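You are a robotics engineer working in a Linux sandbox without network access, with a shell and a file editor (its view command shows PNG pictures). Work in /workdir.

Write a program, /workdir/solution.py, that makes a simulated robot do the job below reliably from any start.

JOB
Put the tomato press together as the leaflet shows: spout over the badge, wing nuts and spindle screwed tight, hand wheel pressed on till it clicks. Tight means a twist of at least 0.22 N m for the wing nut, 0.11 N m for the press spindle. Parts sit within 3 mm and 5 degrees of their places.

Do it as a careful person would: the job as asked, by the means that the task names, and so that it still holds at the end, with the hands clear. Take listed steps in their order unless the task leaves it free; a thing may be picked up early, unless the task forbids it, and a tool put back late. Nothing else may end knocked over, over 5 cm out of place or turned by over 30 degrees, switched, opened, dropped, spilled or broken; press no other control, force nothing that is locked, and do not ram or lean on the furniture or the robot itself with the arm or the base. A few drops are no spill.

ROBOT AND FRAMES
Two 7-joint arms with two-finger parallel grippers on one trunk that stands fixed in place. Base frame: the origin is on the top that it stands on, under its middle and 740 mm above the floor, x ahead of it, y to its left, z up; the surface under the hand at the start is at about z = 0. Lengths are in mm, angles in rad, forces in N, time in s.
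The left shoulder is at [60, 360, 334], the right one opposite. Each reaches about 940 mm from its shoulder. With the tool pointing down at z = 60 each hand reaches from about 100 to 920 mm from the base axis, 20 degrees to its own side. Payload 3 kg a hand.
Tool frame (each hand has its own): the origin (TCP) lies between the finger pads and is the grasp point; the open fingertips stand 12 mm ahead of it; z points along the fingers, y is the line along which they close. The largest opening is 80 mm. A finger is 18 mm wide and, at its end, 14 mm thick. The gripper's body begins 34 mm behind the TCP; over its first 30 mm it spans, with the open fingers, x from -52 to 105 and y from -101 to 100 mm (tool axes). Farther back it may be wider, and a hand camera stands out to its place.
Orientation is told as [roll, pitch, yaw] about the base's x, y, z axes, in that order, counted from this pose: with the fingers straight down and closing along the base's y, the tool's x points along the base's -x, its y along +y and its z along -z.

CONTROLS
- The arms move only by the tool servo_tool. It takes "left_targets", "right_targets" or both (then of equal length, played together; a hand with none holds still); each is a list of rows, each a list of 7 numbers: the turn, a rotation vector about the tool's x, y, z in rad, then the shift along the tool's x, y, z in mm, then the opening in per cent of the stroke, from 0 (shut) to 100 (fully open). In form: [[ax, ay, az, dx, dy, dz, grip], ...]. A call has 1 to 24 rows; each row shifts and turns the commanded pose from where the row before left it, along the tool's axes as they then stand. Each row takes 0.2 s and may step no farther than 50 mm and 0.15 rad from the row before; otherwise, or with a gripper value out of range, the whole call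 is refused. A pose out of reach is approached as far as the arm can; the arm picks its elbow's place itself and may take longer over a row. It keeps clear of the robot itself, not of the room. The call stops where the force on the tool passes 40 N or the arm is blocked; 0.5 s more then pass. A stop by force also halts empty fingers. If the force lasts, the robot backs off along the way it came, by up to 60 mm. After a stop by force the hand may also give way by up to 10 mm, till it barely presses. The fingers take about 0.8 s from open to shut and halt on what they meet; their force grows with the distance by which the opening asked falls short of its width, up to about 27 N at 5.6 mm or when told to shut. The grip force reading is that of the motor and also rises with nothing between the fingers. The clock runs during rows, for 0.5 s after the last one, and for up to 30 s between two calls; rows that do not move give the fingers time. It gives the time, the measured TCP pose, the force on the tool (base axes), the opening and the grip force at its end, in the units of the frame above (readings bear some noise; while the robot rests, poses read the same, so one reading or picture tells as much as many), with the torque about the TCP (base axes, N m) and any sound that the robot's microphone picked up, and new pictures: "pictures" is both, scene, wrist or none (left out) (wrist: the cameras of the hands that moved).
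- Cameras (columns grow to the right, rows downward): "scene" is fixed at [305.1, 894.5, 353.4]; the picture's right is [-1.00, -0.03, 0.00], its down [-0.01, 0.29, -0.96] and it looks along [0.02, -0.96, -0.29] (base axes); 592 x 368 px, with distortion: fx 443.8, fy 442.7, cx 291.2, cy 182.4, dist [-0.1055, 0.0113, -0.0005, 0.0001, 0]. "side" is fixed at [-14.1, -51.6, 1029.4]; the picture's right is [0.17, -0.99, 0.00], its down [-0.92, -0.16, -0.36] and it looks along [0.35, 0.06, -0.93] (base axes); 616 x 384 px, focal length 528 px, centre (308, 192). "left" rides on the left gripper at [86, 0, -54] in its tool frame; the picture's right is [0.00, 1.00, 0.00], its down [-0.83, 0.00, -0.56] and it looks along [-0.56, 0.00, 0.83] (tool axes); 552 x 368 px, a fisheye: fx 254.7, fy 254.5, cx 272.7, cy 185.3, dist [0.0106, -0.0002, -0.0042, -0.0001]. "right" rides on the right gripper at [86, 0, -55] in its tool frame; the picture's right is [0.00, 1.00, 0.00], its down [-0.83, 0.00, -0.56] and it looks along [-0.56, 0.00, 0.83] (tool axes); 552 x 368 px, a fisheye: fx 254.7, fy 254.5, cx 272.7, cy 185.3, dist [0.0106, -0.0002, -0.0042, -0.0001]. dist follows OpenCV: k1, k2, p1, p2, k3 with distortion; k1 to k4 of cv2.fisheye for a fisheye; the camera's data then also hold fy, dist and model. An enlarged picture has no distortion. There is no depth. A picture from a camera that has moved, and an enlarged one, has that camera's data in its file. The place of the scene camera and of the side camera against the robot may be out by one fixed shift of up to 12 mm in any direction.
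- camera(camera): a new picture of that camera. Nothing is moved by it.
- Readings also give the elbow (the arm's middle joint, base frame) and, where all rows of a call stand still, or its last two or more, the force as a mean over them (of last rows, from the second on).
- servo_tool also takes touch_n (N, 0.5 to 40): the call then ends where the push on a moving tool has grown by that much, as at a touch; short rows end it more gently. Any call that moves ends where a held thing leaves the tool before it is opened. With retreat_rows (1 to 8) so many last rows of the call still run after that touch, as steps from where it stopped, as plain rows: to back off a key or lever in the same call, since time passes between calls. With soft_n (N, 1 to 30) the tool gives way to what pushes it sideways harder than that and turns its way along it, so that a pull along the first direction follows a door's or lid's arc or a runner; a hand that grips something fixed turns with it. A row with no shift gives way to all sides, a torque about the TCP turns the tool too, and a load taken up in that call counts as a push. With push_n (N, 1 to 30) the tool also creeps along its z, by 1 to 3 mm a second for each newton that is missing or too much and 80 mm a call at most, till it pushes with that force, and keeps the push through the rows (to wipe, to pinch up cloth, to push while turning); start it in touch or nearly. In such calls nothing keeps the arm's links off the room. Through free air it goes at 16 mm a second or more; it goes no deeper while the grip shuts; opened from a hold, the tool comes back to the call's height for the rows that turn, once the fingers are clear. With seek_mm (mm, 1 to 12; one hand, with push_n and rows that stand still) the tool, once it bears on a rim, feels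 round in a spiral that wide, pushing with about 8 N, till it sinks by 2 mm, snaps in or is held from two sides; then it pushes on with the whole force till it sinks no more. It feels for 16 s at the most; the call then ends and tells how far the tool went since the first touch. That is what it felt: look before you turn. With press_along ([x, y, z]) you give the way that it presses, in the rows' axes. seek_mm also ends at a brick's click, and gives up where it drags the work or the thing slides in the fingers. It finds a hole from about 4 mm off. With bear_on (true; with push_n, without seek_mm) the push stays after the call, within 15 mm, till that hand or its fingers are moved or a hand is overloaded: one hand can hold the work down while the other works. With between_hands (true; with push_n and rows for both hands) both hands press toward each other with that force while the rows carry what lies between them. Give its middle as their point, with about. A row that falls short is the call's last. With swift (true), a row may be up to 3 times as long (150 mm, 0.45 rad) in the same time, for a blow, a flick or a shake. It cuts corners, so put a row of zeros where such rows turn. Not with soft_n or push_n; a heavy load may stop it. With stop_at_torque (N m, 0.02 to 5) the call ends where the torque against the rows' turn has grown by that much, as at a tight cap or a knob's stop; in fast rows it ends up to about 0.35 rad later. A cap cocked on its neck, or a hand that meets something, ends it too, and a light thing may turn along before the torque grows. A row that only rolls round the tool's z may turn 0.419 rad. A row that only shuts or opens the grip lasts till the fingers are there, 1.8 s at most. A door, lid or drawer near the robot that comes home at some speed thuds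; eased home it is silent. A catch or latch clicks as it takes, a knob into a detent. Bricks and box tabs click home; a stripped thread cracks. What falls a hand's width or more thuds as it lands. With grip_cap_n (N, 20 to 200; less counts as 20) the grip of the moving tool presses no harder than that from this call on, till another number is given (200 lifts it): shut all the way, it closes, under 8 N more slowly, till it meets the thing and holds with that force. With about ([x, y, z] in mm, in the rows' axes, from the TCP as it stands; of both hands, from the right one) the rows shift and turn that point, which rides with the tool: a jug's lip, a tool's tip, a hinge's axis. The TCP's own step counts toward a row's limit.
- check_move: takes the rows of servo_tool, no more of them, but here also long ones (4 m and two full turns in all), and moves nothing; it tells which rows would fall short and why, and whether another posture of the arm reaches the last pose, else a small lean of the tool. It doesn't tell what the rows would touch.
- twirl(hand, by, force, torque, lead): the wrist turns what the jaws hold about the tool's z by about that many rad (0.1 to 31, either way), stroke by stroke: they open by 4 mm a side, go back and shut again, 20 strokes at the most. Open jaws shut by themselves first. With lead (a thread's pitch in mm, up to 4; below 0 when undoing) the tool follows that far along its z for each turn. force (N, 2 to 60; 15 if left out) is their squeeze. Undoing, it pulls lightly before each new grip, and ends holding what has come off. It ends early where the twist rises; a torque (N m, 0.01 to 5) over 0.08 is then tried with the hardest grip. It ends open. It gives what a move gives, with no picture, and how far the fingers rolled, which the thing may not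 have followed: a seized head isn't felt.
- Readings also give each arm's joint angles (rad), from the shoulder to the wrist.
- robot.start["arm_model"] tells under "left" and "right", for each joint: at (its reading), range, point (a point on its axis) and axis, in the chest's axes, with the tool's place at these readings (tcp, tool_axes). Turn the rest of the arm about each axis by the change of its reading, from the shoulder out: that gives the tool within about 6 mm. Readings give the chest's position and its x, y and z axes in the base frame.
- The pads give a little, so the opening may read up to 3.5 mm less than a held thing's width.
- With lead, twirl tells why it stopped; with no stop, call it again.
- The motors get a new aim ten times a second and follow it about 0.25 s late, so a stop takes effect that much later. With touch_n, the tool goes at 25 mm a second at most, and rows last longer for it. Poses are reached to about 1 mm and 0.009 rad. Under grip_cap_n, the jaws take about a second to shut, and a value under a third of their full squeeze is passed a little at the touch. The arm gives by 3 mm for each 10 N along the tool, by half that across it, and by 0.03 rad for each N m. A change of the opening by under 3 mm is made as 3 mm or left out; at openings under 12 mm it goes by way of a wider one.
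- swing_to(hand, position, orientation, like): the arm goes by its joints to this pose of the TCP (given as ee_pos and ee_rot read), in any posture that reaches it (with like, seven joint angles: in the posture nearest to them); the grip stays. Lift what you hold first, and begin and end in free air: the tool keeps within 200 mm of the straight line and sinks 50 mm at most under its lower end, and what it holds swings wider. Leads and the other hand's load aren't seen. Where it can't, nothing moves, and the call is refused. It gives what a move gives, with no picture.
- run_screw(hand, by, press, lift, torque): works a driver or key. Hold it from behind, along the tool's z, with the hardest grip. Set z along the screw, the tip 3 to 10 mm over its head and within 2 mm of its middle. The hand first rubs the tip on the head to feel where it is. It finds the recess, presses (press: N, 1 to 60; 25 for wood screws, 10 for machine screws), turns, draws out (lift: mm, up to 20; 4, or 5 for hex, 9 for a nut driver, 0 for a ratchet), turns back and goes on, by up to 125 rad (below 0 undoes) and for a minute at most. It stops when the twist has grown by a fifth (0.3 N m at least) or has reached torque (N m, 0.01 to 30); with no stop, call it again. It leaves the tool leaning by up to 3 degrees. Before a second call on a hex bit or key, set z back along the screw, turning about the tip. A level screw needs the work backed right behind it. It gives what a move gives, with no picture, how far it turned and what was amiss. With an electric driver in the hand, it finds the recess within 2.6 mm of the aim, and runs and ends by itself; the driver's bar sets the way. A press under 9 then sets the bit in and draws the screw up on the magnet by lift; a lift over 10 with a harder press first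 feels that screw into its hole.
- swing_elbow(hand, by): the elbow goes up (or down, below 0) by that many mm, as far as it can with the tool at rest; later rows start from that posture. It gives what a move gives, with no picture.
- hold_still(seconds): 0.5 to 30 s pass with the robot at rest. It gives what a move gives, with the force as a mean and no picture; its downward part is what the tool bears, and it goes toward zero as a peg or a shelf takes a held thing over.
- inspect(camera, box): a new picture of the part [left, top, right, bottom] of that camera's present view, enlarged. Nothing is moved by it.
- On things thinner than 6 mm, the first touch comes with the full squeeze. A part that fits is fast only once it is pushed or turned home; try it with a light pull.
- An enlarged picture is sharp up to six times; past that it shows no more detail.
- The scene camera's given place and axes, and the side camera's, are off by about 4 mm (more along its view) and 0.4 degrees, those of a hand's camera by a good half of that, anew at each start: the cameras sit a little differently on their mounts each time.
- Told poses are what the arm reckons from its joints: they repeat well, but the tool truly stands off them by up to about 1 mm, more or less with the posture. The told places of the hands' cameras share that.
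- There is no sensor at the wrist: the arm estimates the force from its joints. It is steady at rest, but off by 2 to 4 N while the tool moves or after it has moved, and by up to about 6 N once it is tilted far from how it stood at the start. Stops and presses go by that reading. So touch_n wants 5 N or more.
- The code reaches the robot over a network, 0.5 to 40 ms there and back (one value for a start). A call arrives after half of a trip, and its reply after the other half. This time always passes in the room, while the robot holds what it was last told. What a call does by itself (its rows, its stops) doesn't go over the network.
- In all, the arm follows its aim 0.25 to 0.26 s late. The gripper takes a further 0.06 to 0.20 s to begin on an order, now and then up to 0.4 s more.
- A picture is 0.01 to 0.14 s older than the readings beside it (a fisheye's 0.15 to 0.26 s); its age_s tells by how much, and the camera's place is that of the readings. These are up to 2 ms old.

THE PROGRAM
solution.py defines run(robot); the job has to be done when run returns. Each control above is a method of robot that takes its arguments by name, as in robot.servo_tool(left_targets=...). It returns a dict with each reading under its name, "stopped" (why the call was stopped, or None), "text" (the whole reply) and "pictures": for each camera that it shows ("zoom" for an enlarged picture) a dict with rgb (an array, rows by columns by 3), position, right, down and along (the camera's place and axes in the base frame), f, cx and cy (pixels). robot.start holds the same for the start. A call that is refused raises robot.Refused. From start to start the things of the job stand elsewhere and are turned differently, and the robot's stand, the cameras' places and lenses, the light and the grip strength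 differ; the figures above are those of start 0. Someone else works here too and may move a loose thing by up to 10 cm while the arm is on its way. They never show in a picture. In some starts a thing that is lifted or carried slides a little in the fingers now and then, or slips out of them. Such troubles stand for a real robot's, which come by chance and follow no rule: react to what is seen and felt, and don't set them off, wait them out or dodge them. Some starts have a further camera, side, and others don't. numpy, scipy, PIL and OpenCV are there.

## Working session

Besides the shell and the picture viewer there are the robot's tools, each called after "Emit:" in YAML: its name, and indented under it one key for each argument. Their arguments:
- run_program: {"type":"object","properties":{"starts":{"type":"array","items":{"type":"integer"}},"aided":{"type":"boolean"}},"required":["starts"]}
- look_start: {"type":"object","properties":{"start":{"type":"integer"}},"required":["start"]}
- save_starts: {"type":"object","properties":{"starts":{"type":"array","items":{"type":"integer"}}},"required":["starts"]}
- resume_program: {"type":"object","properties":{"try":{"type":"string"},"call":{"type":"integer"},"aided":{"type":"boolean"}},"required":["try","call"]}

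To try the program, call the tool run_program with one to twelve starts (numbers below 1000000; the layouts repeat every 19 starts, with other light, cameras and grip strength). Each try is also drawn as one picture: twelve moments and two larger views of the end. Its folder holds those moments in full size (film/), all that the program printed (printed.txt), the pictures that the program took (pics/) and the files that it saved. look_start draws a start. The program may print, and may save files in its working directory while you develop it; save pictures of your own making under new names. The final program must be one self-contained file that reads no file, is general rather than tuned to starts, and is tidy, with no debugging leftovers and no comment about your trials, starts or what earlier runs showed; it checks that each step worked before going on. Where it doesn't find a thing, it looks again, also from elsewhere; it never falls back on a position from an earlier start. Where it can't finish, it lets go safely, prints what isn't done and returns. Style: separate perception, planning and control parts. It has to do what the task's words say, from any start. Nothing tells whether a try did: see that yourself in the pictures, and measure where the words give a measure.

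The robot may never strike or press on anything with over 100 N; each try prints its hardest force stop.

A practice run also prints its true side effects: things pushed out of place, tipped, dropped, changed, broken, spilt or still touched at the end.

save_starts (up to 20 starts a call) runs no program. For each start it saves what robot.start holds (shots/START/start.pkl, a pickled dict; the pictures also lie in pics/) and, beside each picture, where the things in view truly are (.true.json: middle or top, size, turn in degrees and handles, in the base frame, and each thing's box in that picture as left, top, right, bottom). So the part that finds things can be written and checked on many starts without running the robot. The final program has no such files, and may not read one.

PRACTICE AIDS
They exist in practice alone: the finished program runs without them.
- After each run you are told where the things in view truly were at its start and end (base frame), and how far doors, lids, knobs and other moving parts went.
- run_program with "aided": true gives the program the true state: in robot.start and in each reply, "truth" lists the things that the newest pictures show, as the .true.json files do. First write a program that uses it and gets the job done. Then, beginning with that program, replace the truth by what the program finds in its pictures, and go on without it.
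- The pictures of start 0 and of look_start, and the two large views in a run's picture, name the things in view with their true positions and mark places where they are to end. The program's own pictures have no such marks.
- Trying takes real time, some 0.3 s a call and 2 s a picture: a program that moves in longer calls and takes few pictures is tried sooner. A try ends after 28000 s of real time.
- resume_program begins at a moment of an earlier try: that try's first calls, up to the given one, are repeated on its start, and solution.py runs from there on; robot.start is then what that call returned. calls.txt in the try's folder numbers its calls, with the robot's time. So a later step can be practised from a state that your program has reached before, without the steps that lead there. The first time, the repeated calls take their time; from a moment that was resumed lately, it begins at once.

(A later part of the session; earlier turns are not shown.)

```bash
cd /workdir; cat src/d_vision.py
```

```text
# ======================================================================================
# Perception I: pictures, and fitting a part's edges to them
# ======================================================================================

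def camera_pose(picture):
    axes = np.column_stack([picture["right"], picture["down"], picture["along"]])
    pose = shift(*picture["position"])
    pose[:3, :3] = Rotation.from_matrix(axes).as_matrix()
    return pose


def look_up(image, pixels):
    """Bilinear samples of an image; zero outside it."""
    flat = pixels.reshape(-1, 2).astype(np.float32)
    padded = np.pad(flat, ((0, -len(flat) % 512 + 512), (0, 0))).reshape(-1, 512, 2)
    values = cv2.remap(image, padded, None, cv2.INTER_LINEAR)
    return values.reshape(-1, *image.shape[2:])[:len(flat)].reshape(*pixels.shape[:-1], *image.shape[2:])


class View:
    """A picture without distortion, with its camera and the things known to block its sight."""

    def __init__(self, rgb, pose, focal, centre, blockers=()):
        self.rgb, self.pose, self.focal, self.centre = rgb, pose, focal, np.array(centre, float)
        self.blockers = list(blockers)
        self.size = np.array(rgb.shape[1::-1])
        smooth = cv2.GaussianBlur(rgb.astype(np.float32), (0, 0), 1.0)
        gx, gy = (cv2.Sobel(smooth, cv2.CV_32F, *order, scale=1 / 8) for order in ((1, 0), (0, 1)))
        tensor = np.stack([(gx * gx).mean(2), (gx * gy).mean(2), (gy * gy).mean(2)], -1)
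        grain = np.percentile(np.sqrt(tensor[::3, ::3, 0] + tensor[::3, ::3, 2]), 40)
        brightness = cv2.GaussianBlur(smooth.mean(2), (0, 0), 4.0)
        self.tensor = tensor / ((0.012 * brightness + 1.5 * grain + 0.05) ** 2)[..., None]
        self.chroma = -np.diff(np.log(smooth + 4), axis=2)    # red against green, green against blue
        self.wood = np.zeros(2)                               # the chroma of the table in this camera

    @property
    def eye(self):
        return self.pose[:3, 3]

    def project(self, points):
        local = (points - self.eye) @ self.pose[:3, :3]
        return local[..., :2] / np.maximum(local[..., 2:], 1.0) * self.focal + self.centre

    def rays(self, pixels):
        flat = (np.asarray(pixels, float) - self.centre) / self.focal
        return unit(np.concatenate([flat, np.ones_like(flat[..., :1])], -1) @ self.pose[:3, :3].T)

    def shows(self, points, border=3):
        pixels = self.project(points)
        return ((pixels > border) & (pixels < self.size - 1 - border)).all(-1)

    def pixel_size(self, point):
        return np.linalg.norm(point - self.eye) / self.focal

    def edge_strength(self, pixels, direction):
        """0 to 1: how clearly an edge runs through each pixel in the given direction."""
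        return directed_strength(look_up(self.tensor, pixels), direction[..., 0], direction[..., 1])

    def layers(self):
        """The strength of edges in eight directions."""
        return [(255 * directed_strength(self.tensor, math.cos(a), math.sin(a)) ** 2).astype(np.uint8)
                for a in circle_of(8) / 2]

    def edge_maps(self, tolerance):
        """For each direction: how much an edge within the tolerance (in pixels) stands out against
        edges of other directions. Also gives the scale of the maps."""
        block, width = max(1, int(tolerance / 1.5)), 2 * int(round(0.8 * tolerance)) + 1
        grown = [cv2.dilate(layer, np.ones((width, width), np.uint8))[::block, ::block] for layer in self.layers]
        maps = np.array([cv2.GaussianBlur(g.astype(np.float32), (0, 0), 0.6 * tolerance / block) for g in grown])
        return (maps - 0.8 * maps.mean(0)) / 255, 1 / block

    def tint(self, name, points):
        """0 to 1: how clearly the picture has the named colour where the points show."""
        red, yellow = np.moveaxis(look_up(self.chroma, self.project(points)) - self.wood, -1, 0)
        excess = {"red": red - 0.12, "brass": yellow - 0.13 - np.abs(red + 0.03), "grey": np.minimum(-0.1 - red, -yellow)}
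        return np.clip(excess[name] / 0.1, 0, 1)


def directed_strength(tensor, c, s):
    xx, xy, yy = np.moveaxis(tensor, -1, 0)
    along = np.maximum(xx * c * c + 2 * xy * c * s + yy * s * s, 0)
    excess = np.maximum(np.sqrt(np.maximum(xx + yy - along, 0)) - 1.5 * np.sqrt(along), 0)
    return excess / (excess + 1.0)


def hidden_by(shape, pose, points, eye):
    """Which points the shape at this pose hides from the eye."""
    to_local = inverse(pose)
    points, eye = apply(to_local, points), apply(to_local, eye)
    directions = unit(eye - points)
    with np.errstate(divide="ignore", invalid="ignore"):
        bounds = (np.stack([shape.low - 0.5, shape.high + 0.5])[:, None] - points) / directions
    first = np.maximum(bounds.min(0).max(1), 0.8)
    last = np.minimum(bounds.max(0).min(1), np.linalg.norm(eye - points, axis=1))
    hidden = last > first
    if hidden.any():
        count = int(np.clip((last - first)[hidden].max() / 1.5, 6, 70))
        depths = first[hidden, None] + (last - first)[hidden, None] * np.linspace(0, 1, count) ** 1.4
        samples = points[hidden, None] + depths[..., None] * directions[hidden, None]
        hidden[hidden] = shape.contains(samples, 0.15).any(1)
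    return hidden


def visible_edges(shape, pose, view, others=()):
    """Points and tangents, in the shape's frame, of the edges that the view should show."""
    field = view.pixel_size(apply(pose, shape.middle)) * view.size[0]
    step = float(np.clip(min(shape.reach / 16, field / 70), 1.0, 6.0))
    points, tangents = shape.edges(apply(inverse(pose), view.eye), step)
    world = apply(pose, points)
    seen = view.shows(world)
    seen &= np.abs((unit(world - view.eye) * (tangents @ pose[:3, :3].T)).sum(1)) < 0.95
    for blocker, place in [(shape, pose), *view.blockers, *others]:
        seen[seen] = ~hidden_by(blocker, place, world[seen], view.eye)
    return points[seen], tangents[seen]


def match_edges(view, points, tangents, spread):
    """For each edge point: the normal across the line of sight, how far off the picture's edge
    lies along it (mm), and how sure that is."""
    normals = unit(np.cross(tangents, points - view.eye))
    pixel = view.pixel_size(points.mean(0))
    spread = max(spread, 1.2 * pixel)
    step = max(0.7 * pixel, spread / 8)
    offsets = np.arange(-int(2.5 * spread / step) - 1, int(2.5 * spread / step) + 2) * step
    direction = unit(view.project(points + 0.2 * tangents) - view.project(points))
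    profile = view.edge_strength(view.project(points[:, None] + offsets[:, None] * normals[:, None]),
                                 direction[:, None])
    before, here, after = profile[:, :-2], profile[:, 1:-1], profile[:, 2:]
    peak = offsets[1:-1] + step * np.clip((after - before) / np.maximum(4 * here - 2 * before - 2 * after, 1e-6), -0.5, 0.5)
    weight = ((here > before) & (here >= after)) * here ** 3 * np.exp(-0.5 * (peak / spread) ** 2)
    total = weight.sum(1)
    return normals, (weight * peak).sum(1) / (total + 1e-9), total / (total + 0.08)


def edge_equations(view, pose, edges, spread, pivot):
    """Normal equations for a small turn about the pivot and a shift that align the edges."""
    if len(edges[0]) < 4:
        return np.zeros((6, 6)), np.zeros(6)
    points = apply(pose, edges[0])
    normals, offsets, weights = match_edges(view, points, edges[1] @ pose[:3, :3].T, spread)
    rows = np.c_[np.cross(points - pivot, normals), normals]
    weights = weights / (0.3 * spread + view.pixel_size(pivot)) ** 2 / 4
    return (rows.T * weights) @ rows, (rows.T * weights) @ offsets


def discount_size(matrix, vector, sight, doubt):
    """The equations if, by its size in the picture, a thing's distance is known only within the doubt."""
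    along = np.r_[0.0, 0.0, 0.0, unit(sight)]
    column = matrix @ along
    gain = column / (along @ column + 1 / doubt ** 2)
    return matrix - np.outer(gain, column), vector - gain * (along @ vector)


def nudged(pose, twist, pivot):
    return shift(*(pivot + twist[3:])) @ turn(twist[:3]) @ shift(*-pivot) @ pose


FREE = (0.5, 0.5, 0.5, 30.0, 30.0, 30.0)
LEVEL = (1e-4, 1e-4, 0.5, 30.0, 30.0, 30.0)


def fit_pose(shape, pose, views, spreads=(3.0, 1.5, 0.7, 0.35), doubt=FREE, others=(), about=None):
    """The pose near the given one at which the shape's edges lie on those of the pictures.
    doubt: how far the pose may be off, as turns and shifts (base axes) of a point of the shape;
    or their covariance."""
    prior, total = np.linalg.inv(doubt if np.ndim(doubt) == 2 else np.diag(np.square(doubt))), np.zeros(6)
    size_doubt = 0.45 / np.median(shape.high - shape.low)
    for spread in spreads:
        edges = [visible_edges(shape, pose, view, others) for view in views]
        for _ in range(5):
            pivot = apply(pose, shape.middle if about is None else about)
            matrix, vector = prior.copy(), -prior @ total
            for view, seen in zip(views, edges):
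                sight = apply(pose, shape.middle) - view.eye
                a, b = discount_size(*edge_equations(view, pose, seen, spread, pivot), sight,
                                     size_doubt * np.linalg.norm(sight))
                matrix, vector = matrix + a, vector + b
            twist = 1.3 * np.linalg.solve(matrix, vector)
            pose, total = nudged(pose, twist, pivot), total + twist
            if np.linalg.norm(twist[3:]) + shape.reach * np.linalg.norm(twist[:3]) < 0.04 * spread:
                break
    return pose


def confirmed_edges(shape, pose, views, others=(), tolerance=0.5):
    """0 to 1 for each of the shape's visible edge points: how well the pictures confirm it."""
    values = [np.zeros(0)]
    for view in views:
        points, tangents = visible_edges(shape, pose, view, others)
        if len(points) >= 4:
            values.append(match_edges(view, apply(pose, points), tangents @ pose[:3, :3].T, tolerance)[2])
    return np.concatenate(values)


def edge_support(shape, pose, views, others=(), tolerance=0.5):
    """0 to 1: the share of the shape's visible edges that the pictures confirm."""
    values = confirmed_edges(shape, pose, views, others, tolerance)
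    return float(values.sum() / (len(values) + 4))


NARROWING = (3.0, 1.5, 0.7, 0.35)


def best_fit(shape, pose, views, doubt, others=(), about=None, widest=3.0):
    """Like fit_pose, but a wide search is believed only where it does better than a narrow one.
    Also gives the share of the edges that the pictures confirm."""
    best = pose, -1.0
    for first in reversed(range(NARROWING.index(widest), len(NARROWING) - 1)):
        found = fit_pose(shape, pose, views, NARROWING[first:], doubt, others, about)
        support = edge_support(shape, found, views, others, 0.3)
        best = (found, support) if support > best[1] + 0.005 else best
    return best


def held_pose(shape, taken, last, view, downs):
    """The pose of a held part in the tool's frame, from a picture in that frame, and how well it fits.
    Since it was taken, or last seen, it may have swung between the pads or slid where it has been down."""
    about = apply(inverse(taken), (0, 0, 4))
    slides = np.c_[np.zeros((len(downs), 3)), np.multiply(downs, (1, 0, 1))]
    doubt = np.diag(np.square((0.012, 0.04, 0.012, 0.35, 0.3, 0.35))) + 4.0 * slides.T @ slides / len(slides)
    best = best_fit(shape, taken, [view], doubt, about=about)
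    other = best if last is taken else best_fit(shape, last, [view], doubt, about=about)
    best = other if other[1] > best[1] + 0.03 else best
    if best[1] < 0.6:
        starts = [shift(*far * slides.mean(0)[3:]) @ shift(x, 0, 4) @ rot_y(pitch) @ shift(z=-4) @ taken
                  for far, x, pitch in itertools.product((0, 4, 8), (-3, 0, 3), (-0.3, 0, 0.3))]
        poses = [fit_pose(shape, start, [view], doubt=(0.04, 0.2, 0.03, 2.0, 0.4, 2.0), about=about) for start in starts]
        other = max(((pose, edge_support(shape, pose, [view], (), 0.3)) for pose in poses), key=lambda fit: fit[1])
        best = other if other[1] > best[1] + 0.07 else best
    return best


# Straight edges of a finger pad, in the finger's frame.
PAD_EDGES = np.array([
    [(8.8, 2.5, -5.3), (8.8, 8.5, -5.3)], [(-8.8, 2.0, -5.3), (-8.8, 8.5, -5.3)],
    [(8.8, 9.39, -4.3), (8.8, 9.39, 7.0)], [(6.8, 8.24, -5.3), (-7.8, 8.24, -5.3)],
    [(7.1, 2.0, 11.18), (7.1, 9.0, 11.18)], [(-8.8, 0.0, -4.8), (-8.8, 0.0, -0.3)]])


def pad_edges(gap, side):
    points = np.linspace(PAD_EDGES[:, 0], PAD_EDGES[:, 1], 8, axis=1).reshape(-1, 3) + [0, gap / 2, 0]
    tangents = np.repeat(unit(PAD_EDGES[:, 1] - PAD_EDGES[:, 0]), 8, axis=0)
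    return points * [1, side, 1], tangents * [1, side, 1]


def true_mount(shots):
    """Where the camera sits on the hand, from pictures of the pads: (view in the tool frame, pad edges).
    Returns the correction to the told camera pose, and how well the pads fit."""
    told = shots[0][0].pose
    grid = np.stack(np.meshgrid(spaced(-7.5, 7.5, 0.3), spaced(-7.5, 7.5, 0.3), spaced(-12, 12, 1.0)), -1).reshape(-1, 3)
    offsets, score = grid @ told[:3, :3].T, 0.0
    for view, (points, tangents) in shots:
        direction = unit(view.project(points + tangents) - view.project(points))[::2]
        score = score + view.edge_strength(view.project(points[::2] + offsets[:, None]), direction).sum(1)
    pads, total = shift(*offsets[np.argmax(score)]), np.zeros(6)
    prior = np.diag([1 / 0.002 ** 2] * 3 + [0.0] * 3)
    for spread in np.repeat((0.4, 0.25, 0.15, 0.1), 6):
        matrix, vector = prior + 0.01 * np.eye(6), -prior @ total
        for view, edges in shots:
            a, b = edge_equations(view, pads, edges, spread, np.zeros(3))
            matrix, vector = matrix + 4 * a, vector + 4 * b
        twist = np.linalg.solve(matrix, vector)
        pads, total = nudged(pads, twist, np.zeros(3)), total + twist
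    support = np.mean([match_edges(view, apply(pads, p), t, 0.1)[2].mean() for view, (p, t) in shots])
    return inverse(told) @ inverse(pads) @ told, support
```

```bash
cd /workdir; cat src/e_bsearch.py; cat dev/log.py dev/p1.py dev/fake.py dev/truth.py dev/par.sh dev/l.sh dev/t.sh; cat build.py
```

```text
# ======================================================================================
# Perception II: finding things on the table
# ======================================================================================

class Look(NamedTuple):
    """How a kind of thing appears: its colour, and how it may lie (tilts about its x axis, in degrees)."""

    tint: str
    tilts: tuple = (0,)
    round: bool = True
    mark: Shape = None      # a small piece of it that tells how it is turned
    turns: int = 1          # in how many ways it looks the same apart from that


LOOKS = {
    "leaflet": Look("grey", round=False),
    "drying board": Look("grey", round=False),
    "peg board": Look("grey", round=False, mark=Shape(SPINDLE_TUBE), turns=2),
    "base": Look("red", round=False, mark=Shape(BADGE), turns=2),
    "crossbar": Look("red", (0, 13, 26, 90), round=False),
    "basin": Look("grey", mark=Shape(SPOUT), turns=120),
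    "drum": Look("grey", (0, 90)),
    "plate": Look("red", (0, 122)),
    "disc": Look("grey"),
    "wheel": Look("grey", (0, 22, 43, 180)),
    "sleeve": Look("grey", (0, 90)),
    "washer": Look("grey"),
    "spindle": Look("grey", (90, 78)),
    "button": Look("brass", (0, 30, 90, 180)),
    "nut": Look("brass", (0, 85, 125, 180), round=False),
}
SURE, PLAUSIBLE = 0.56, 0.36    # likenesses
TABLE_AREA = np.array([[90.0, -620.0], [680.0, 660.0]])


def grid_over(area, step):
    axes = [np.arange(low, high, step) for low, high in zip(*area)]
    return np.stack(np.meshgrid(*axes, [0.0], indexing="ij"), -1).reshape(-1, 3)


def wood_chroma(views):
    """The colour of the table top, which fills most of these pictures."""
    ground = grid_over([(100, -480), (520, 560)], 10.0)
    chroma = np.concatenate([look_up(view.chroma, view.project(ground[view.shows(ground)])) for view in views])
    return np.median(chroma[chroma[:, 0] > np.percentile(chroma[:, 0], 45)], axis=0)


def facing_points(shape, pose, view, others):
    """Points of the shape's surface that the view shows, apart from those on its outline."""
    points = apply(pose, shape.surface(round(float(min(shape.reach / 7, 3 * np.ptp([shape.low, shape.high], axis=0).min())), 1)))
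    points = points[view.shows(points)]
    points = points[hidden_by(shape, pose, points + 30 * unit(points - view.eye), view.eye)]
    for blocker in [*view.blockers, *others]:
        points = points[~hidden_by(*blocker, points, view.eye)]
    return points


def tint_share(tint, shape, pose, views, others=()):
    values = [view.tint(tint, facing_points(shape, pose, view, others)) for view in views]
    return np.concatenate(values + [[0.0]]).mean()


def turned_by_mark(body, views, others, farthest):
    """The body's pose, turned about its axis so that its mark (spout, badge or tube) is where it shows."""
    look = LOOKS[body.kind]

    def merit(pose):
        blockers = [(body.shape, pose), *others]
        if body.kind == "base":
            return tint_share("grey", look.mark, pose, views, blockers)
        return (confirmed_edges(look.mark, pose, views, blockers, 2.0 if look.turns == 2 else 1.0) - 0.3).sum()

    angles = sorted(wrap(circle_of(look.turns)), key=abs)
    return max((body.pose @ rot_z(a) for a in angles if abs(a) <= farthest), key=merit)


def lying_poses(kind, tilt):
    """The poses in which a thing lies on the ground with this tilt, its middle over the origin."""
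    shape = SHAPES[kind]
    pose = rot_x(math.radians(tilt)) @ shift(*-shape.middle)
    pose = moved(pose, -apply(pose, shape.surface(6.0))[:, 2].min() * UP)
    return [pose] if LOOKS[kind].round and tilt % 180 == 0 else [rot_z(yaw) @ pose for yaw in circle_of(32)]


def likely_places(kind, views, places):
    """Those of the places around which the pictures have the colour of this kind of thing."""
    size = np.sort(SHAPES[kind].high - SHAPES[kind].low)
    around = [(0, 0, 0)] + [(math.cos(a), math.sin(a), 0) for a in circle_of(6)]
    points = places[:, None] + (0.3 if size[1] > 80 else 0.2) * size[1] * np.array(around) + min(size[0] / 2, 12) * UP
    total, count = np.zeros(len(places)), np.zeros(len(places))
    for view in views:
        shown = view.shows(points[:, 0], 8)
        total[shown] += view.tint(LOOKS[kind].tint, points[shown]).mean(1)
        count[shown] += 1
    return places[(count > 1) & (total > (0.3 if size[1] < 80 else 0.45) * count)]


@functools.lru_cache(maxsize=None)
def outline_from(kind, direction, distance):
    """A few points, and their tangents, of the edges that are seen from a place in the thing's frame."""
    shape = SHAPES[kind]
    eye = shape.middle + distance * unit(direction)
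    points, tangents = shape.edges(eye, shape.reach / 6)
    seen = np.flatnonzero(~hidden_by(shape, np.eye(4), points, eye))
    seen = seen[::len(seen) // 90 + 1]
    return points[seen], tangents[seen]


def outline_scores(kind, pose, places, view, maps, scale):
    """How well a thing's edges, shifted to each place, meet those of the picture: (sums, counts)."""
    middle = places.mean(0)
    sight = apply(inverse(pose), view.eye - middle) - SHAPES[kind].middle
    points, tangents = outline_from(kind, tuple(np.round(4 * unit(sight))), 450.0)
    points, tangents = apply(pose, points), tangents @ pose[:3, :3].T
    direction = view.project(middle + points + 0.2 * tangents) - view.project(middle + points)
    layers = np.round(np.arctan2(direction[:, 1], direction[:, 0]) / (math.pi / 8)).astype(np.int32) % 8
    offsets, points = ((p @ view.pose[:3, :3]).T.astype(np.float32) for p in (places - view.eye, points))
    x, y, z = offsets[:, :, None] + points[:, None]
    zoom = np.float32(view.focal * scale) / np.maximum(z, 1)
    columns, rows = ((v * zoom + np.float32(c * scale + 0.5)).astype(np.int32) for v, c in zip((x, y), view.centre))
    inside = (columns > 0) & (rows > 0) & (columns < maps.shape[2]) & (rows < maps.shape[1])
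    values = maps.take((layers * maps.shape[1] + rows) * maps.shape[2] + columns, mode="clip")
    return (values * inside).sum(1), inside.sum(1) + 0.15 * len(layers)


def peaks_of(scores, places, apart):
    first = np.argmax(scores)
    far = np.flatnonzero(np.linalg.norm(places - places[first], axis=1) > apart)
    return [first, far[np.argmax(scores[far])]] if len(far) else [first]


class Match(NamedTuple):
    body: Body
    likeness: float     # 0 to 1: the share of its edges and colour that the pictures confirm
    merit: float        # for comparing it with other readings of the same pictures


class Search:
    """Looks for one kind of thing in a set of pictures."""

    def __init__(self, kind, views, scene, area=TABLE_AREA, carried=(), without=()):
        """carried: bodies that stand on the thing; without: bodies of the scene to leave out of account."""
        self.kind, self.shape, self.views, self.scene, self.area = kind, SHAPES[kind], views, scene, area
        self.tolerance = float(np.clip(self.shape.reach / 11, 1.5, 12.0))
        self.known = scene.bodies(without)
        self.blockers, self.maps = scene.blockers(without), {}
        self.carried = [(body.shape, body.seat) for body in carried]
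        self.least_colour = 0.2

    def tiles(self):
        """The places that are worth trying, in groups that are seen from much the same direction."""
        places = grid_over(self.area, 1.4 * self.tolerance)
        if self.kind in GRASPS:
            places = self.scene.resting_places(places)
        for body in self.scene.others:
            places = places[~body.covers(places)]
        places = likely_places(self.kind, self.views, places)
        cells = places // max(120.0, 2 * self.shape.reach)
        tiles = np.unique(cells, axis=0, return_inverse=True)[1].ravel()
        return [places[tiles == k] for k in np.unique(tiles)]

    def rough_poses(self, tilt, count, near=()):
        """The likeliest poses with this tilt, anywhere or near the given points."""
        found = []
        for tile in self.tiles:
            if len(near):
                tile = tile[np.linalg.norm(tile[:, None, :2] - np.array(near)[:, :2], axis=-1).min(1) < 25]
            seeing = [view for view in self.views if view.shows(tile).sum() > 0.05 * len(tile)]
            for view in set(seeing) - set(self.maps):
                self.maps[view] = view.edge_maps(self.tolerance / view.pixel_size(tile[0]))
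            for pose in lying_poses(self.kind, tilt) if seeing else ():
                sums, counts = sum(np.array(outline_scores(self.kind, pose, tile, v, *self.maps[v])) for v in seeing)
                found += [(sums[k] / counts[k], moved(pose, tile[k])) for k in peaks_of(sums / counts, tile, self.shape.reach)]
        kept = []
        for _, pose in sorted(found, key=lambda item: -item[0]):
            rivals = [p for p in kept if np.linalg.norm(apply(p - pose, self.shape.middle)) < self.shape.reach]
            if len(kept) < count and len(rivals) < 2 and all(np.abs(p - pose)[:3, :3].max() > 0.6 for p in rivals):
                kept.append(pose)
        return kept

    def surroundings(self, pose):
        middle = apply(pose, self.shape.middle)
        return ([view for view in self.views if view.shows(middle, -0.6 * self.shape.reach / view.pixel_size(middle))],
                [b for b in self.blockers if np.linalg.norm(apply(b[1], b[0].middle) - middle) < 250]
                + [(shape, pose @ seat) for shape, seat in self.carried])

    def refined(self, pose, widest=None, level=None):
        """The best match near this pose. A thing that starts out level stays so."""
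        views, others = self.surroundings(pose)
        level = abs(pose[2, 2]) > 0.99999 if level is None else level
        doubt = (1e-4, 1e-4, 0.3, 20, 20, 1.5) if level else (0.25, 0.25, 0.3, 6, 6, 3)
        spreads = [s for s in (8.0, 4.0, 2.0) if s < (widest or 1.4 * self.tolerance)] + [1.0, 0.5]
        body = Body(self.kind, fit_pose(self.shape, pose, views, spreads, doubt, others))
        edges = confirmed_edges(self.shape, body.pose, views, others)
        colour = min(1.0, self.least_colour + tint_share(LOOKS[self.kind].tint, self.shape, body.pose, views, others) / 0.8)
        likeness = colour * edges.sum() / (len(edges) + 8)
        points = body.surface(6.0)
        clearance = abs((points[:, 2] - self.scene.ground(points)).min())
        merit = likeness + 0.1 * math.log(1 + len(edges) / max(len(views), 1)) + 0.04 * level
        return Match(body, likeness, merit - (0 if level else 0.025 * np.clip(clearance - 1.5, 0, 4)))

    def polished(self, match, turn_doubt=math.pi):
        """The match, or a better one right beside it."""
        body = match.body
        if LOOKS[self.kind].mark:
            match = self.refined(turned_by_mark(body, *self.surroundings(body.pose), turn_doubt), 1.5)
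        starts = [moved(match.body.pose, 3 * np.array([math.cos(a), math.sin(a), 0])) for a in circle_of(4)]
        matches = [match] + [self.refined(pose, 1.5) for pose in starts]
        if self.kind in GRASPS:
            matches.append(self.refined(match.body.pose, 2.5, level=False))
        return max(matches, key=lambda m: m.merit)

    def distinct(self, matches):
        kept = []
        for match in sorted(matches, key=lambda m: -m.merit):
            if not any(overlap(match.body, other) for other in self.known + [m.body for m in kept]):
                kept.append(match)
        return kept

    def best(self, count, hints=()):
        """Up to so many bodies. If the hints are borne out, no other pose is tried."""
        matches = [self.refined(pose) for pose in hints]
        if sum(m.likeness > SURE for m in self.distinct(matches)) >= count:
            return [m.body for m in self.distinct(matches)[:count]]
        for tilt in LOOKS[self.kind].tilts:
            sure = [m.body.middle for m in self.distinct(matches) if m.likeness > SURE]
            poses = self.rough_poses(tilt, 2 * count + 1) if len(sure) < count else self.rough_poses(tilt, 2 * count, sure)
            matches += [self.refined(pose) for pose in poses]
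        matches = self.distinct(matches)
        matches[:count] = [self.polished(m) for m in matches[:count]]
        note(self.kind, [(round(m.likeness, 2), m.body.middle.round(), round(math.degrees(tilt_of(m.body.pose)))) for m in matches[:count + 1]])
        return [m.body for m in matches[:count] if m.likeness > PLAUSIBLE]

    def mark_shows(self, match):
        mark, pose = LOOKS[self.kind].mark, match.body.pose
        return not mark or edge_support(mark, pose, self.views, [(self.shape, pose), *self.blockers], 0.7) > 0.5

    def close_up(self, pose):
        """The best match in close views of a thing that should lie at this pose. Colour counts for
        little here, as polished parts mirror what is around them."""
        self.least_colour = 0.7
        match = self.polished(max((self.refined(pose, widest) for widest in (1.5, 5.0)), key=lambda m: m.merit), 0.25)
        if match.likeness < 0.7 or not self.mark_shows(match):
            poses = [pose for tilt in LOOKS[self.kind].tilts for pose in self.rough_poses(tilt, 3)]
            match = self.polished(max([match] + [self.refined(pose) for pose in poses], key=lambda m: m.merit))
        return match if self.mark_shows(match) else match._replace(likeness=0.0)


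def overlap(body, other):
    """Whether two bodies claim the same place."""
    apart = np.linalg.norm(body.middle - other.middle)
    if "board" in body.kind:
        return other.shape.reach > 160 and other.covers(body.surface(12.0)).mean() > 0.1
    if body.kind == other.kind:
        return apart < 0.8 * np.sort(body.shape.high - body.shape.low)[1]
    return "board" not in other.kind and apart < body.shape.reach + other.shape.reach and \
        other.shape.contains(apply(inverse(other.pose), body.surface(6.0)), 1.0).mean() > 0.15


def table_edge(views, axis, distances, span):
    """Where the wood ends along a base axis: that of the distances at which it gives way to grey."""
    steps = []
    for view in views:
        points = np.zeros((len(distances), len(span), 3))
        points[..., axis], points[..., 1 - axis] = distances[:, None], span
        grey = np.where(view.shows(points), look_up(view.chroma, view.project(points))[..., 0], np.nan)
        steps.append(grey[:-6] - grey[6:])
    steps = np.concatenate(steps, 1)
    seen = np.isfinite(steps).sum(1)
    drop = np.clip(np.nan_to_num(steps), -0.2, 0.2).sum(1) / (seen + 20)
    note("edge", axis, distances[3 + np.argmax(drop)], drop.max())
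    return distances[3 + np.argmax(drop)] if drop.max() > 0.03 else None


def usual_poses(kind, scene):
    """Where parts of this kind are kept when they are on their pegs."""
    pegs = {"sleeve": (SLEEVE_PEGS, BOARD_TOP), "washer": (WASHER_PEGS, WASHER_PEG_TOP)}
    frames, height = pegs.get(kind, ((), 0))
    return [moved(peg, height * UP) for peg in scene.pegs(frames)]


def read_walls(scene, views):
    front = table_edge(views, 0, np.arange(620, 1000, 2.0), np.arange(-500, 600, 10.0))
    side = table_edge(views, 1, np.arange(-470, -900, -2.0), np.arange(100, 680, 10.0))
    scene.walls = (front - 3 if front else scene.walls[0], side + 3 if side else scene.walls[1])


def read_table(scene, views, wide_views, held=None):
    """Bring the scene up to date from pictures of the whole table. Returns whether they show the press."""
    before, scene.loose = [body for body in scene.loose if body is not held], []
    present = [body.kind for body in scene.built + [held] if body]
    if not scene.others:
        scene.others = Search("leaflet", views + wide_views, scene).best(1)
    boards, scene.boards = scene.boards, []
    for kind in ("drying board", "peg board"):
        known = [board for board in boards if board.kind == kind]
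        scene.boards += Search(kind, views, scene).best(1, [board.pose for board in known]) or known
    press, scene.built = scene.built, []
    found = Search("base", views, scene, carried=press[1:]).best(1, [base.pose for base in press[:1]])
    for body in scene.boards + found:
        body.pose = moved(body.pose, -body.pose[2, 3] * UP)
    scene.built = press or found
    if found:
        scene.shift_press(found[0].pose @ inverse(scene.built[0].pose))
    for kind in LOOKS:
        count = sum(fit.kind == kind for fit in LEAFLET_STEPS) - present.count(kind)
        if kind in GRASPS and count:
            hints = [body.pose for body in before if body.kind == kind] + usual_poses(kind, scene)
            scene.loose += Search(kind, views, scene).best(count, hints)
    for body in scene.loose:
        scene.set_down(body)
    scene.loose += [held] if held else []
    return bool(found)


import pickle as _pk, time as _tm, os as _os
np.set_printoptions(suppress=True,linewidth=220,precision=2,floatmode='fixed')
_L=dict(f=None,n=0,calls=0,t=0,robot=None)
def note(*a):
    if _L['f'] is None: _L['f']=open('log.txt','w')
    print('[%d]'%_L['calls'],*[('%.3f'%x if isinstance(x,float) else x) for x in a],file=_L['f'],flush=True)
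def show(views,items,others=()):
    names={id(v):k for k,v in SHAPES.items()};names[id(FINGER)]='finger';nm=lambda L:[(names[id(s)],p) for s,p in L]
    _pk.dump(([(int(v.rgb.sum()),v.pose,v.focal,v.centre,nm(v.blockers),v.wood) for v in views],nm(items),nm(others)),open('d%03d_%d_%s.pkl'%(_L['n']+1,_L['calls'],names[id(items[0][0])]),'wb'))
    for v in views:
        im=v.rgb[:,:,::-1].astype(np.float32);g=200/max(np.percentile(im,97),1)
        im=np.clip(255*(im*g/255)**0.75,0,255).astype(np.uint8).copy()
        for sh,pose in items:
            p,t=visible_edges(sh,pose,v,others)
            for u in v.project(apply(pose,p)): cv2.circle(im,(int(round(u[0]*16)),int(round(u[1]*16))),14,(0,255,0),-1,cv2.LINE_AA,4)
        _L['n']+=1;cv2.imwrite('s%03d_%d.jpg'%(_L['n'],_L['calls']),im)
class Counted:
    def __init__(s,r,first=0): s.r=r;s.start=r.start;s.Refused=r.Refused;_L['calls']=first;s.last=r.start
    def fill(s):
        s.start=dict(s.start);s.start['pictures']={k:s.r.camera(camera=k)['pictures'][k] for k in SIDES};_L['calls']+=2;return s
    def __getattr__(s,k):
        f=getattr(s.r,k)
        def g(**kw):
            _L['calls']+=1
            r=f(**kw)
            if 'left_ee_pos' in r: s.last=r
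            st=[l for l in r.get('text','').split('\n') if l.startswith('stops so far') or 'sound' in l.lower() or 'heard' in l.lower()]
            if st and st!=_L.get('st'): note('  REPLY',st)
            if st: _L['st']=st
            for t in r.get('truth',[]):
                key=(t['name'],*t['centre'],t['yaw'] if t['name'].split()[-1] in('base','basin','nut','crossbar','spindle') else 0,t.get('tilt'))
                if key not in _L.setdefault('seen',set()):
                    if _L['calls']>60: note('    TRUTH',*key)
                    _L['seen'].add(key)
            if _L.get('g') is None: _L['g']=open('moves.txt','w')
            side=kw.get('hand') or kw.get('camera') or ('left' if 'left_targets' in kw else 'right' if 'right_targets' in kw else None)
            if side in SIDES and k!='inspect' and side+'_ee_pos' in r: print(_L['calls'],k[:5],side[0],len(kw.get(side+'_targets',())),*[np.array(r[side+'_'+x]) for x in ('ee_pos','ee_rot','joint angles','ft_force')],r[side+'_finger_gap'],{a:b for a,b in kw.items() if a[-2:] in('_n','mm') or a=='stop_at_torque'} or '',(r['stopped'] or '')[:70],[l for l in r['text'].split('\n') if 'sound' in l.lower() or 'heard' in l.lower()] or '',file=_L['g'],flush=True)
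            return r
        return g
def tell(robot,kinds=None):
    r=robot.camera(camera='side')
    for t in r.get('truth',[]):
        if kinds is None or any(k in t['name'] for k in kinds): note('  TRUTH',t['name'],t['centre'],t['yaw'],t['tilt'],t.get('foot_top_z'))
def save_state(tag,rig,extra=None):
    sc=rig.scene;f=lambda L:[(b.kind,b.pose,b.seat) for b in L]
    _pk.dump(dict(calls=_L['calls'],loose=f(sc.loose),built=f(sc.built),boards=f(sc.boards),others=f(sc.others),walls=sc.walls,extra=extra,
        arms={s:dict(mount_error=a.mount_error,wood=a.wood,opening=a.opening,grip=a.grip,first_grip=a.first_grip,load_width=a.load_width,load=sc.loose.index(a.load) if a.load else None) for s,a in rig.arms.items()}),open('state_%04d_%s.pkl'%(_L['calls'],tag),'wb'))
def load_state(rig,S):
    sc=rig.scene
    def f(L):
        out=[Body(k,p) for k,p,_ in L]
        for b,x in zip(out,L): b.seat=x[2]
        return out
    sc.loose,sc.built,sc.boards,sc.others,sc.walls=f(S['loose']),f(S['built']),f(S['boards']),f(S['others']),S['walls']
    b=sc.built[0]
    if np.abs(b.pose[:3,:3]@b.pose[:3,:3].T-np.eye(3)).max()>1e-5:
        b.pose=shift(*b.pose[:3,3])@rot_z(yaw_of(b.pose))
        for x,f in zip(sc.built[1:],LEAFLET_STEPS):
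            if f.kind=='nut': x.seat=shift(*f.seat)@rot_z(yaw_of(x.seat))
            x.seat=shift(*x.seat[:3,3])@rot_z(yaw_of(x.seat));x.pose=b.pose@x.seat
    for s,a in rig.arms.items():
        for k,v in S['arms'][s].items(): setattr(a,k,v)
        a.load=None if a.load is None else sc.loose[a.load]
exec(open('/workdir/dev/vis.py').read());exec(open('/workdir/dev/truth.py').read())
def note(*a): pass
def found_scene(n):
    B,walls=pickle.load(open(f'/workdir/dev/found{n}.pkl','rb'));sc=Scene();sc.walls=walls
    for k,p in B:
        b=Body(k,p);(sc.built if k=='base' else sc.others if k=='leaflet' else sc.boards if 'board' in k else sc.loose).append(b)
    for b in sc.boards+sc.built: b.pose[2,3]=0
    for b in sc.loose: sc.set_down(b)
    return sc
def spaces_of(sc,body,K):
    H=HeightMap(sc.bodies([body]));return H,{s:FreeSpace(H,sc.walls,K[s],K[o],parking_for(K[o],sc)) for s,o in zip(SIDES,SIDES[::-1])}
def lean(g): return int(round(np.degrees(np.arccos(np.clip(-g.pose[2,2],-1,1)))))
def plan_all(n,only=None):
    S=pickle.load(open(f'shots/{n%19}/start.pkl','rb'));sc=found_scene(n)
    K={s:Kinematics(s,S) for s in SIDES};out=[];T0=time.time()
    for fit in LEAFLET_STEPS:
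        body=[b for b in sc.loose if b.kind==fit.kind][0]
        txt=fit.kind+'(%d):'%np.degrees(tilt_of(body.pose))
        goal=goal_of(fit,sc)
        for rep in range(4):
            if only and fit.kind not in only: body.pose=goal.poses[0];break
            t=time.time()
            H,sp=spaces_of(sc,body,K)
            m=plan_move(body,goal,sc,sp)
            if m is None: txt+=' NONE(%.0fs)'%(time.time()-t);body.pose=goal.poses[0];break
            txt+=' %s%d%s/%.1f'%(m.side[0],lean(m.pick.grasp),'' if any(m.pick.grasp is g for g in GRASPS[fit.kind]) else 'i',m.cost)+('' if m.place is goal else '>(%d,%d,%d)'%tuple(m.put.part[:3,3]))+('(%.0fs)'%(time.time()-t) if time.time()-t>8 else '')
            body.pose=m.put.part
            if m.place is goal: break
        if fit.stand_off and (not only or fit.kind in only):
            H,sp=spaces_of(sc,body,K)
            for G in [None]+[WING_FORK]*(fit.kind=='nut'):
                h=MovePlanner(body,sp,G).hold_from_above();txt+=' +%s%.1f'%(h[0][0],h[1].cost) if h else ' +NONE'
                body.pose=moved(body.pose,-fit.stand_off*UP*(G is None))
        if not only or fit.kind in only: out.append(txt)
        sc.build(body)
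    print(n,'%.0fs'%(time.time()-T0),' | '.join(out),flush=True)
if __name__=='__main__':
    only=[a for a in sys.argv[1:] if not a.isdigit()]
    for n in map(int,filter(str.isdigit,sys.argv[1:])): plan_all(n,only)
import pickle,json,glob
class Fake:
    class Refused(Exception): pass
    def __init__(s,n):
        s.start=pickle.load(open(f'/workdir/shots/{n}/start.pkl','rb'))
        s.start['truth']=max((json.load(open(f))['things'] for f in glob.glob(f'/workdir/shots/{n}/pics/*.true.json')),key=len)
        s.K={k:Kinematics(k,s.start) for k in SIDES};s.q={k:np.array(s.start[k+'_joint angles']) for k in SIDES};s.gap={k:80. for k in SIDES};s.n=0;s.zooms=0
    def rep(s,stop=None):
        s.n+=1;r={'stopped':stop,'text':'','t':s.n}
        for k in SIDES:
            T=s.K[k].tool(s.q[k]);r.update({k+'_ee_pos':T[:3,3],k+'_ee_rot':angles_of(T),k+'_joint angles':s.q[k],k+'_finger_gap':s.gap[k],k+'_finger_force':0,k+'_ft_force':[0,0,0],k+'_torque':[0,0,0]})
        return r
    def swing_to(s,hand,position,orientation,like):
        s.q[hand]=np.array(like);return s.rep()
    def servo_tool(s,**kw):
        for k in SIDES:
            T=s.K[k].tool(s.q[k]);rows=kw.get(k+'_targets',[]);assert len(rows)<=24
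            for r in rows:
                assert np.linalg.norm(r[3:6])<=50 and (np.linalg.norm(r[:3])<=.15 or (abs(r[2])<.419 and not r[0] and not r[1])),r
                T=T@shift(*r[3:6])@turn(r[:3]);q=s.K[k].follow(s.q[k],T)
                if q is None or s.K[k].slack(q)<0: return s.rep('out of reach')
                s.q[k]=q;s.gap[k]=r[6]*.8
        return s.rep()
    def hold_still(s,**k): return s.rep()
    def inspect(s,camera,box):
        s.zooms+=1;r=s.rep();T=s.K[camera].tool(s.q[camera])@CAMERA_MOUNT
        r['pictures']={'zoom':dict(rgb=np.zeros((60,60,3),np.uint8),position=T[:3,3],right=T[:3,0],down=T[:3,1],along=T[:3,2],f=60.,cx=30,cy=30)};return r
    camera=hold_still
NAMES={'press base':'base','juice basin':'basin','draining disc':'disc','pierced drum':'drum','pressing plate':'plate','thrust button':'button','press crossbar':'crossbar','column sleeve':'sleeve','washer':'washer','wing nut':'nut','press spindle':'spindle','hand wheel':'wheel','press leaflet':'leaflet'}
def truth_scene(things):
    sc=Scene()
    for t in things:
        k=NAMES.get(t['name'])
        if not k: continue
        yaw=math.radians(t['yaw']+(90 if k=='leaflet' else 0))
        b=Body(k,shift(*t['centre'])@rot_z(yaw)@rot_x(math.radians(t['tilt']))@shift(*-SHAPES[k].middle))
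        (sc.built if k=='base' else sc.others if k=='leaflet' else sc.loose).append(b)
    s=sorted((b.middle for b in sc.loose if b.kind=='sleeve'),key=lambda p:-p[1])
    w=sorted((b.middle for b in sc.loose if b.kind=='washer'),key=lambda p:-p[1])
    d=s[0]+s[1]-w[0]-w[1];a=math.atan2(d[1],d[0])-math.atan2(-15,180)
    peg=shift(s[0][0],s[0][1],0)@rot_z(a)@shift(-20,-100)
    c=np.round(peg[:2,3]/10)*10
    sc.boards=[Body('peg board',peg),Body('drying board',shift(c[0]+3,c[1]+542))]
    sc.walls=(740+c[0]-340,-635+c[1]+250)
    return sc
#!/bin/bash
# par.sh script "args1" "args2"
export OMP_NUM_THREADS=1 OPENBLAS_NUM_THREADS=1
timeout 560 python3 $1 $2 > /tmp/o1 2>&1 & timeout 560 python3 $1 $3 >/tmp/o2 2>&1; wait; cat /tmp/o1 /tmp/o2 | sed 's/np.float64//g'
#!/bin/bash
# l.sh run [from call] : compact log
cat /workdir/runs/$1*/log.txt | sed 's/np.float64//g;s/array//g;s/  */ /g;s/\[ /[/g;s/stopped in row \([0-9]*\) ([a-z]* hand): the force on the tool changed /touch\1/' | awk -v f=${2:-0} -F'[][]' '$2>=f' | grep -vE "^\[[0-9]+\] (survey|edge|leaflet|drying board|peg board|mount) " | cut -c1-${W:-170}
#!/bin/bash
# t.sh run_start [from] [to]: main events
W=${W:-190} /workdir/dev/l.sh $1 ${2:-0} | awk -v t=${3:-99999} -F'[][]' '$2<=t' | grep -E "=====|TROUBLE|refused|replan|REPLY|swing off|twirl|tighten|push|pull" | sed 's/\.00\b//g;s/\.000\b//g;s/\(\.[0-9][0-9]\)[0-9]*/\1/g'
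"""build.py [final | extra files]: concatenates src/*.py into solution.py; 'final' strips the dev lines"""
import sys,glob,re
src=''.join(open(f).read() for f in sorted(glob.glob('src/*.py')))
if sys.argv[1:]==['final']:
    src=''.join(l for l in src.splitlines(True) if not re.match(r'\s*(note|show)\(',l) and '# DEV' not in l)
else:
    src+=''.join(open(f).read() for f in ['dev/log.py']+sys.argv[1:])
compile(src,'solution.py','exec');open('solution.py','w').write(src)
```

```bash
cd /workdir; ls runs/037_start43 | grep -v '^s[0-9]\|^d[0-9]' | head -50; for s in 38 39 41 43; do echo == $s; grep -E "CHECK|support|inserted" runs/037_start$s/log.txt | grep -vE "^$" | head -22 | cut -c1-140; python3 - <<E
import re
last={}
for l in open('runs/037_start$s/log.txt'):
    m=re.match(r'\[(\d+)\]\s+TRUTH (\D+) (.*)',l)
    if m: last[m.group(2)]=(m.group(1),m.group(3))
for k in ('press base','juice basin','draining disc','pierced drum','pressing plate','thrust button','press crossbar'): print(k,last.get(k))
E
done
```

```text
calls.txt
film
film.png
log.txt
moves.txt
pics
printed.txt
solution.py
state_0056_basin.pkl
state_0157_disc.pkl
state_0244_drum.pkl
state_0286_plate.pkl
state_0339_button.pkl
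state_0386_sleeve.pkl
state_0467_sleeve.pkl
state_0522_crossbar.pkl
state_0577_washer.pkl
state_0620_washer.pkl
state_0710_nut.pkl
state_0852_nut.pkl
== 38
[89] support base [313.74 -16.35  -0.34] moved [ 0.00  0.00 -0.00] 0.700
[99] inserted [ 0.36 -0.44  0.20] [ 0.20 -0.60  0.80] [0.12 0.00 0.04]
[110] CHECK basin [-1.34  0.57 -0.10] -0.013 -0.095
[142] inserted [ 0.23  0.84 -0.51] [-1.30 -0.50  2.10] [-0.06 -0.27 -0.03]
[178] support basin [315.18 -15.81  17.23] moved [-0.05 -0.09  0.18] 0.746
[183] inserted [0.65 0.21 0.33] [ 1.20 -2.10  0.80] [0.22 0.10 0.06]
[192] CHECK disc [-0.51 -0.03 -0.04] 0.657 -0.043
[225] support disc [315.02 -17.08  21.81] moved [0.09 0.03 0.29] 0.584
[235] inserted [ 0.33 -0.11 -0.34] [-1.10  0.00  1.00] [ 0.17 -0.23  0.04]
[246] CHECK drum [-0.96  1.08  0.52] 2.112 0.520
[280] support drum [315.65 -15.51  21.93] moved [-0.02  0.01 -0.33] 0.808
[291] inserted [-0.52 -0.24  0.10] [ 0.20 -1.50  0.50] [0.09 0.15 0.08]
[302] CHECK plate [-0.05 -0.41 -0.18] 2.352 -0.175
[333] support plate [316.03 -16.60  43.29] moved [-0.02  0.01  0.08] 0.676
[343] inserted [-0.14  0.32  0.48] [-1.60  0.20  4.30] [ 0.01 -0.22  0.26]
[352] CHECK button [-0.48  0.18  0.51] 2.963 0.508
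[384] support base [313.03 -17.10  -0.15] moved [-0.47  0.26 -0.13] 0.690
[395] inserted [-0.21 -0.28  0.76] [-0.50 -0.40  0.80] [ 0.08 -0.12 -0.04]
[406] CHECK sleeve [0.66 0.26 0.27] -0.456 0.263
[436] support base [313.83 -16.00  -0.33] moved [ 1.00  0.04 -0.00] 0.619
[447] inserted [-1.45 -0.50  1.89] [-6.50  0.80  4.50] [ 0.00 -0.16  0.11]
[458] CHECK sleeve [ 0.02 -0.41  0.28] 2.741 0.292
press base None
juice basin ('99', '311.000 -4.000 31.000 -170.000 0')
draining disc ('183', '314.000 -16.000 33.000 0 0')
pierced drum ('235', '315.000 -16.000 55.000 0 0')
pressing plate ('291', '315.000 -16.000 76.000 0 0')
thrust button ('343', '315.000 -16.000 107.000 0 0')
press crossbar ('677', '313.000 -16.000 140.000 -170.000 0')
== 39
[88] support base [239.56  50.48  -0.66] moved [-0.00  0.00 -0.01] 0.738
[99] inserted [ 0.55  0.40 -0.35] [ 3.10 -0.70  0.80] [0.16 0.23 0.02]
[110] CHECK basin [ 0.64 -1.19 -0.03] -0.001 -0.032
[140] inserted [ 0.35 -0.65 -0.22] [1.90 0.20 1.80] [0.10 0.11 0.24]
[219] support basin [239.53  53.34  17.78] moved [ 0.03 -0.08  0.38] 0.688
[227] inserted [ 0.05  0.01 -0.43] [ 1.90 -0.30  1.30] [0.12 0.07 0.03]
[236] CHECK disc [-0.12 -0.56 -0.12] 0.730 -0.117
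[267] support disc [240.08  53.59  20.99] moved [ 0.03  0.06 -0.47] 0.615
[277] inserted [ 0.11 -0.16  0.60] [2.00 0.90 1.50] [0.14 0.15 0.05]
[286] CHECK drum [-0.04  0.93  0.69] 0.118 0.687
[377] support drum [239.33  54.13  21.84] moved [-0.28  0.20 -0.05] 0.759
[388] inserted [-0.35  0.47 -0.43] [ 0.00 -0.70  0.40] [-0.05  0.03 -0.04]
[397] CHECK plate [-0.55  1.16  0.55] -0.449 0.549
[427] support plate [239.86  51.95  43.31] moved [-0.01 -0.00  0.08] 0.754
[432] inserted [0.86 0.08 2.17] [ 2.40 -0.20  1.40] [ 0.27  0.06 -0.01]
[441] CHECK button [-0.11  0.01  0.67] 0.786 0.673
[478] support base [241.34  51.55  -1.69] moved [ 0.01 -0.03  0.43] 0.737
[486] inserted [0.25 0.09 1.18] [-1.60 -5.00  9.10] [-0.08 -0.26  0.01]
[499] CHECK sleeve [ 0.70 -0.28  0.57] -2.572 0.560
[531] support base [239.51  50.13   0.02] moved [ 0.86 -0.79 -0.16] 0.677
[538] inserted [ 0.51 -0.69 -0.45] [ 1.50  0.00 -0.20] [ 0.05 -0.04 -0.08]
[549] CHECK sleeve [-0.83  0.07  0.36] 2.405 0.362
press base ('756', '237.000 48.000 78.000 163.000 0')
juice basin ('758', '240.000 61.000 31.000 163.000 0')
draining disc ('758', '237.000 50.000 33.000 0 0')
pierced drum ('756', '237.000 49.000 55.000 0 0')
pressing plate ('756', '237.000 48.000 76.000 0 0')
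thrust button ('756', '237.000 48.000 107.000 0 0')
press crossbar ('756', '238.000 48.000 140.000 163.000 0')
== 41
[90] support base [246.41  55.01  -0.62] moved [-0.00 -0.00 -0.01] 0.744
[95] inserted [0.59 0.48 0.09] [ 0.30  0.50 -1.90] [-0.05  0.08  0.03]
[106] CHECK basin [-0.83 -0.37 -0.14] -0.007 -0.142
[140] support basin [246.72  55.03  16.50] moved [0.02 0.11 0.06] 0.760
[151] inserted [0.10 0.07 0.40] [-0.70  2.10 -1.60] [ 0.02 -0.26  0.02]
[166] CHECK disc [-0.50  0.48  0.23] 1.483 0.231
[240] support disc [246.93  53.78  21.83] moved [ 0.07 -0.03  0.26] 0.662
[249] inserted [ 0.17 -0.15 -1.33] [0.30 0.10 1.70] [-0.07 -0.06  0.04]
[260] CHECK drum [-0.72  0.97 -0.93] 1.008 -0.928
[293] support drum [250.68  54.42  21.70] moved [ 0.24 -0.65  0.80] 0.744
[300] inserted [-0.65  0.43  0.64] [1.50 1.10 2.80] [-0.14  0.16 -0.02]
[311] CHECK plate [ 0.36 -0.05 -0.27] 1.042 -0.268
[340] support plate [248.75  54.86  44.16] moved [0.00 0.01 0.01] 0.803
[345] inserted [ 0.26 -0.14  0.83] [ 0.40 -0.70 -1.20] [ 0.07 -0.02  0.07]
[354] CHECK button [ 0.13 -0.71  0.58] 2.814 0.584
[387] support base [247.20  57.73  -0.32] moved [-0.85  0.38  0.06] 0.687
[395] inserted [-0.81  0.17  0.05] [-1.20 -4.50  0.20] [-0.12 -0.04  0.31]
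[408] CHECK sleeve [ 0.86 -0.53  0.26] -2.277 0.248
[446] support base [244.73  54.71  -0.39] moved [ 0.27 -0.04  0.06] 0.683
[453] inserted [-0.12  0.60  0.34] [-0.20  4.70 -0.50] [-0.12  0.02  0.15]
[464] CHECK sleeve [ 0.11 -0.14  0.26] -0.251 0.266
[497] support base [246.32  57.25   0.78] moved [-1.12  0.02  0.67] 0.556
press base None
juice basin ('96', '249.000 68.000 31.000 165.000 0')
draining disc ('249', '247.000 56.000 33.000 0 0')
pierced drum ('249', '248.000 56.000 55.000 0 0')
pressing plate ('300', '248.000 56.000 76.000 0 0')
thrust button ('346', '247.000 56.000 107.000 0 0')
press crossbar ('527', '245.000 57.000 140.000 -15.000 0')
== 43
[140] support base [279.84  56.65  -0.13] moved [ 0.00 -0.00 -0.00] 0.759
[146] inserted [-0.15  0.17 -0.23] [-0.90 -0.20 -1.90] [ 0.02 -0.16 -0.03]
[157] CHECK basin [0.84 0.08 0.44] 0.010 0.441
[189] inserted [ 0.63  0.23 -1.09] [-2.80  0.00  1.50] [ 0.07 -0.47 -0.05]
[229] support basin [278.73  57.41  17.58] moved [-0.01 -0.04  0.09] 0.777
[235] inserted [0.35 0.66 0.53] [-0.70  0.50 -0.20] [-0.10 -0.05 -0.03]
[244] CHECK disc [0.47 0.29 0.26] -0.573 0.258
[272] support disc [281.65  57.23  21.82] moved [ 0.21  0.01 -0.13] 0.632
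[277] inserted [ 0.10 -0.22 -0.84] [-1.00  1.10  3.00] [-0.03 -0.07 -0.06]
[286] CHECK drum [ 0.92  0.32 -0.06] -3.049 -0.065
[321] support drum [283.72  57.34  21.34] moved [ 0.19  0.19 -0.18] 0.711
[328] inserted [ 0.94 -0.29 -0.04] [-0.90 -1.00  0.30] [ 0.06 -0.01 -0.05]
[339] CHECK plate [-0.62  0.28  0.14] 2.184 0.140
[370] support plate [282.45  57.47  43.70] moved [ 0.01 -0.02 -0.02] 0.818
[377] inserted [-0.28  0.24 -0.61] [-0.30 -0.70  0.10] [ 0.13 -0.12 -0.03]
[386] CHECK button [ 0.13 -0.30  0.65] -2.379 0.654
[418] support base [279.41  56.39  -0.40] moved [ 0.17 -0.16  0.47] 0.706
[430] support base [279.23  58.36  -0.27] moved [ 0.19 -0.07  1.04] 0.667
[441] support base [279.66  57.44  -0.04] moved [-0.09  0.07  0.44] 0.701
[456] inserted [-0.38  0.51 -0.06] [-4.50  0.90  0.70] [-0.24 -0.03 -0.23]
[467] CHECK sleeve [-0.62 -0.11  1.06] -2.768 1.073
[499] support base [279.22  58.60   0.21] moved [-0.69  0.45  0.97] 0.651
press base None
juice basin ('146', '276.000 46.000 31.000 -17.000 0')
draining disc ('235', '280.000 57.000 33.000 0 0')
pierced drum ('752', '281.000 57.000 55.000 0 0')
pressing plate ('376', '282.000 57.000 76.000 0 0')
thrust button ('377', '282.000 57.000 107.000 0 0')
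press crossbar ('566', '278.000 58.000 140.000 162.000 0')
```

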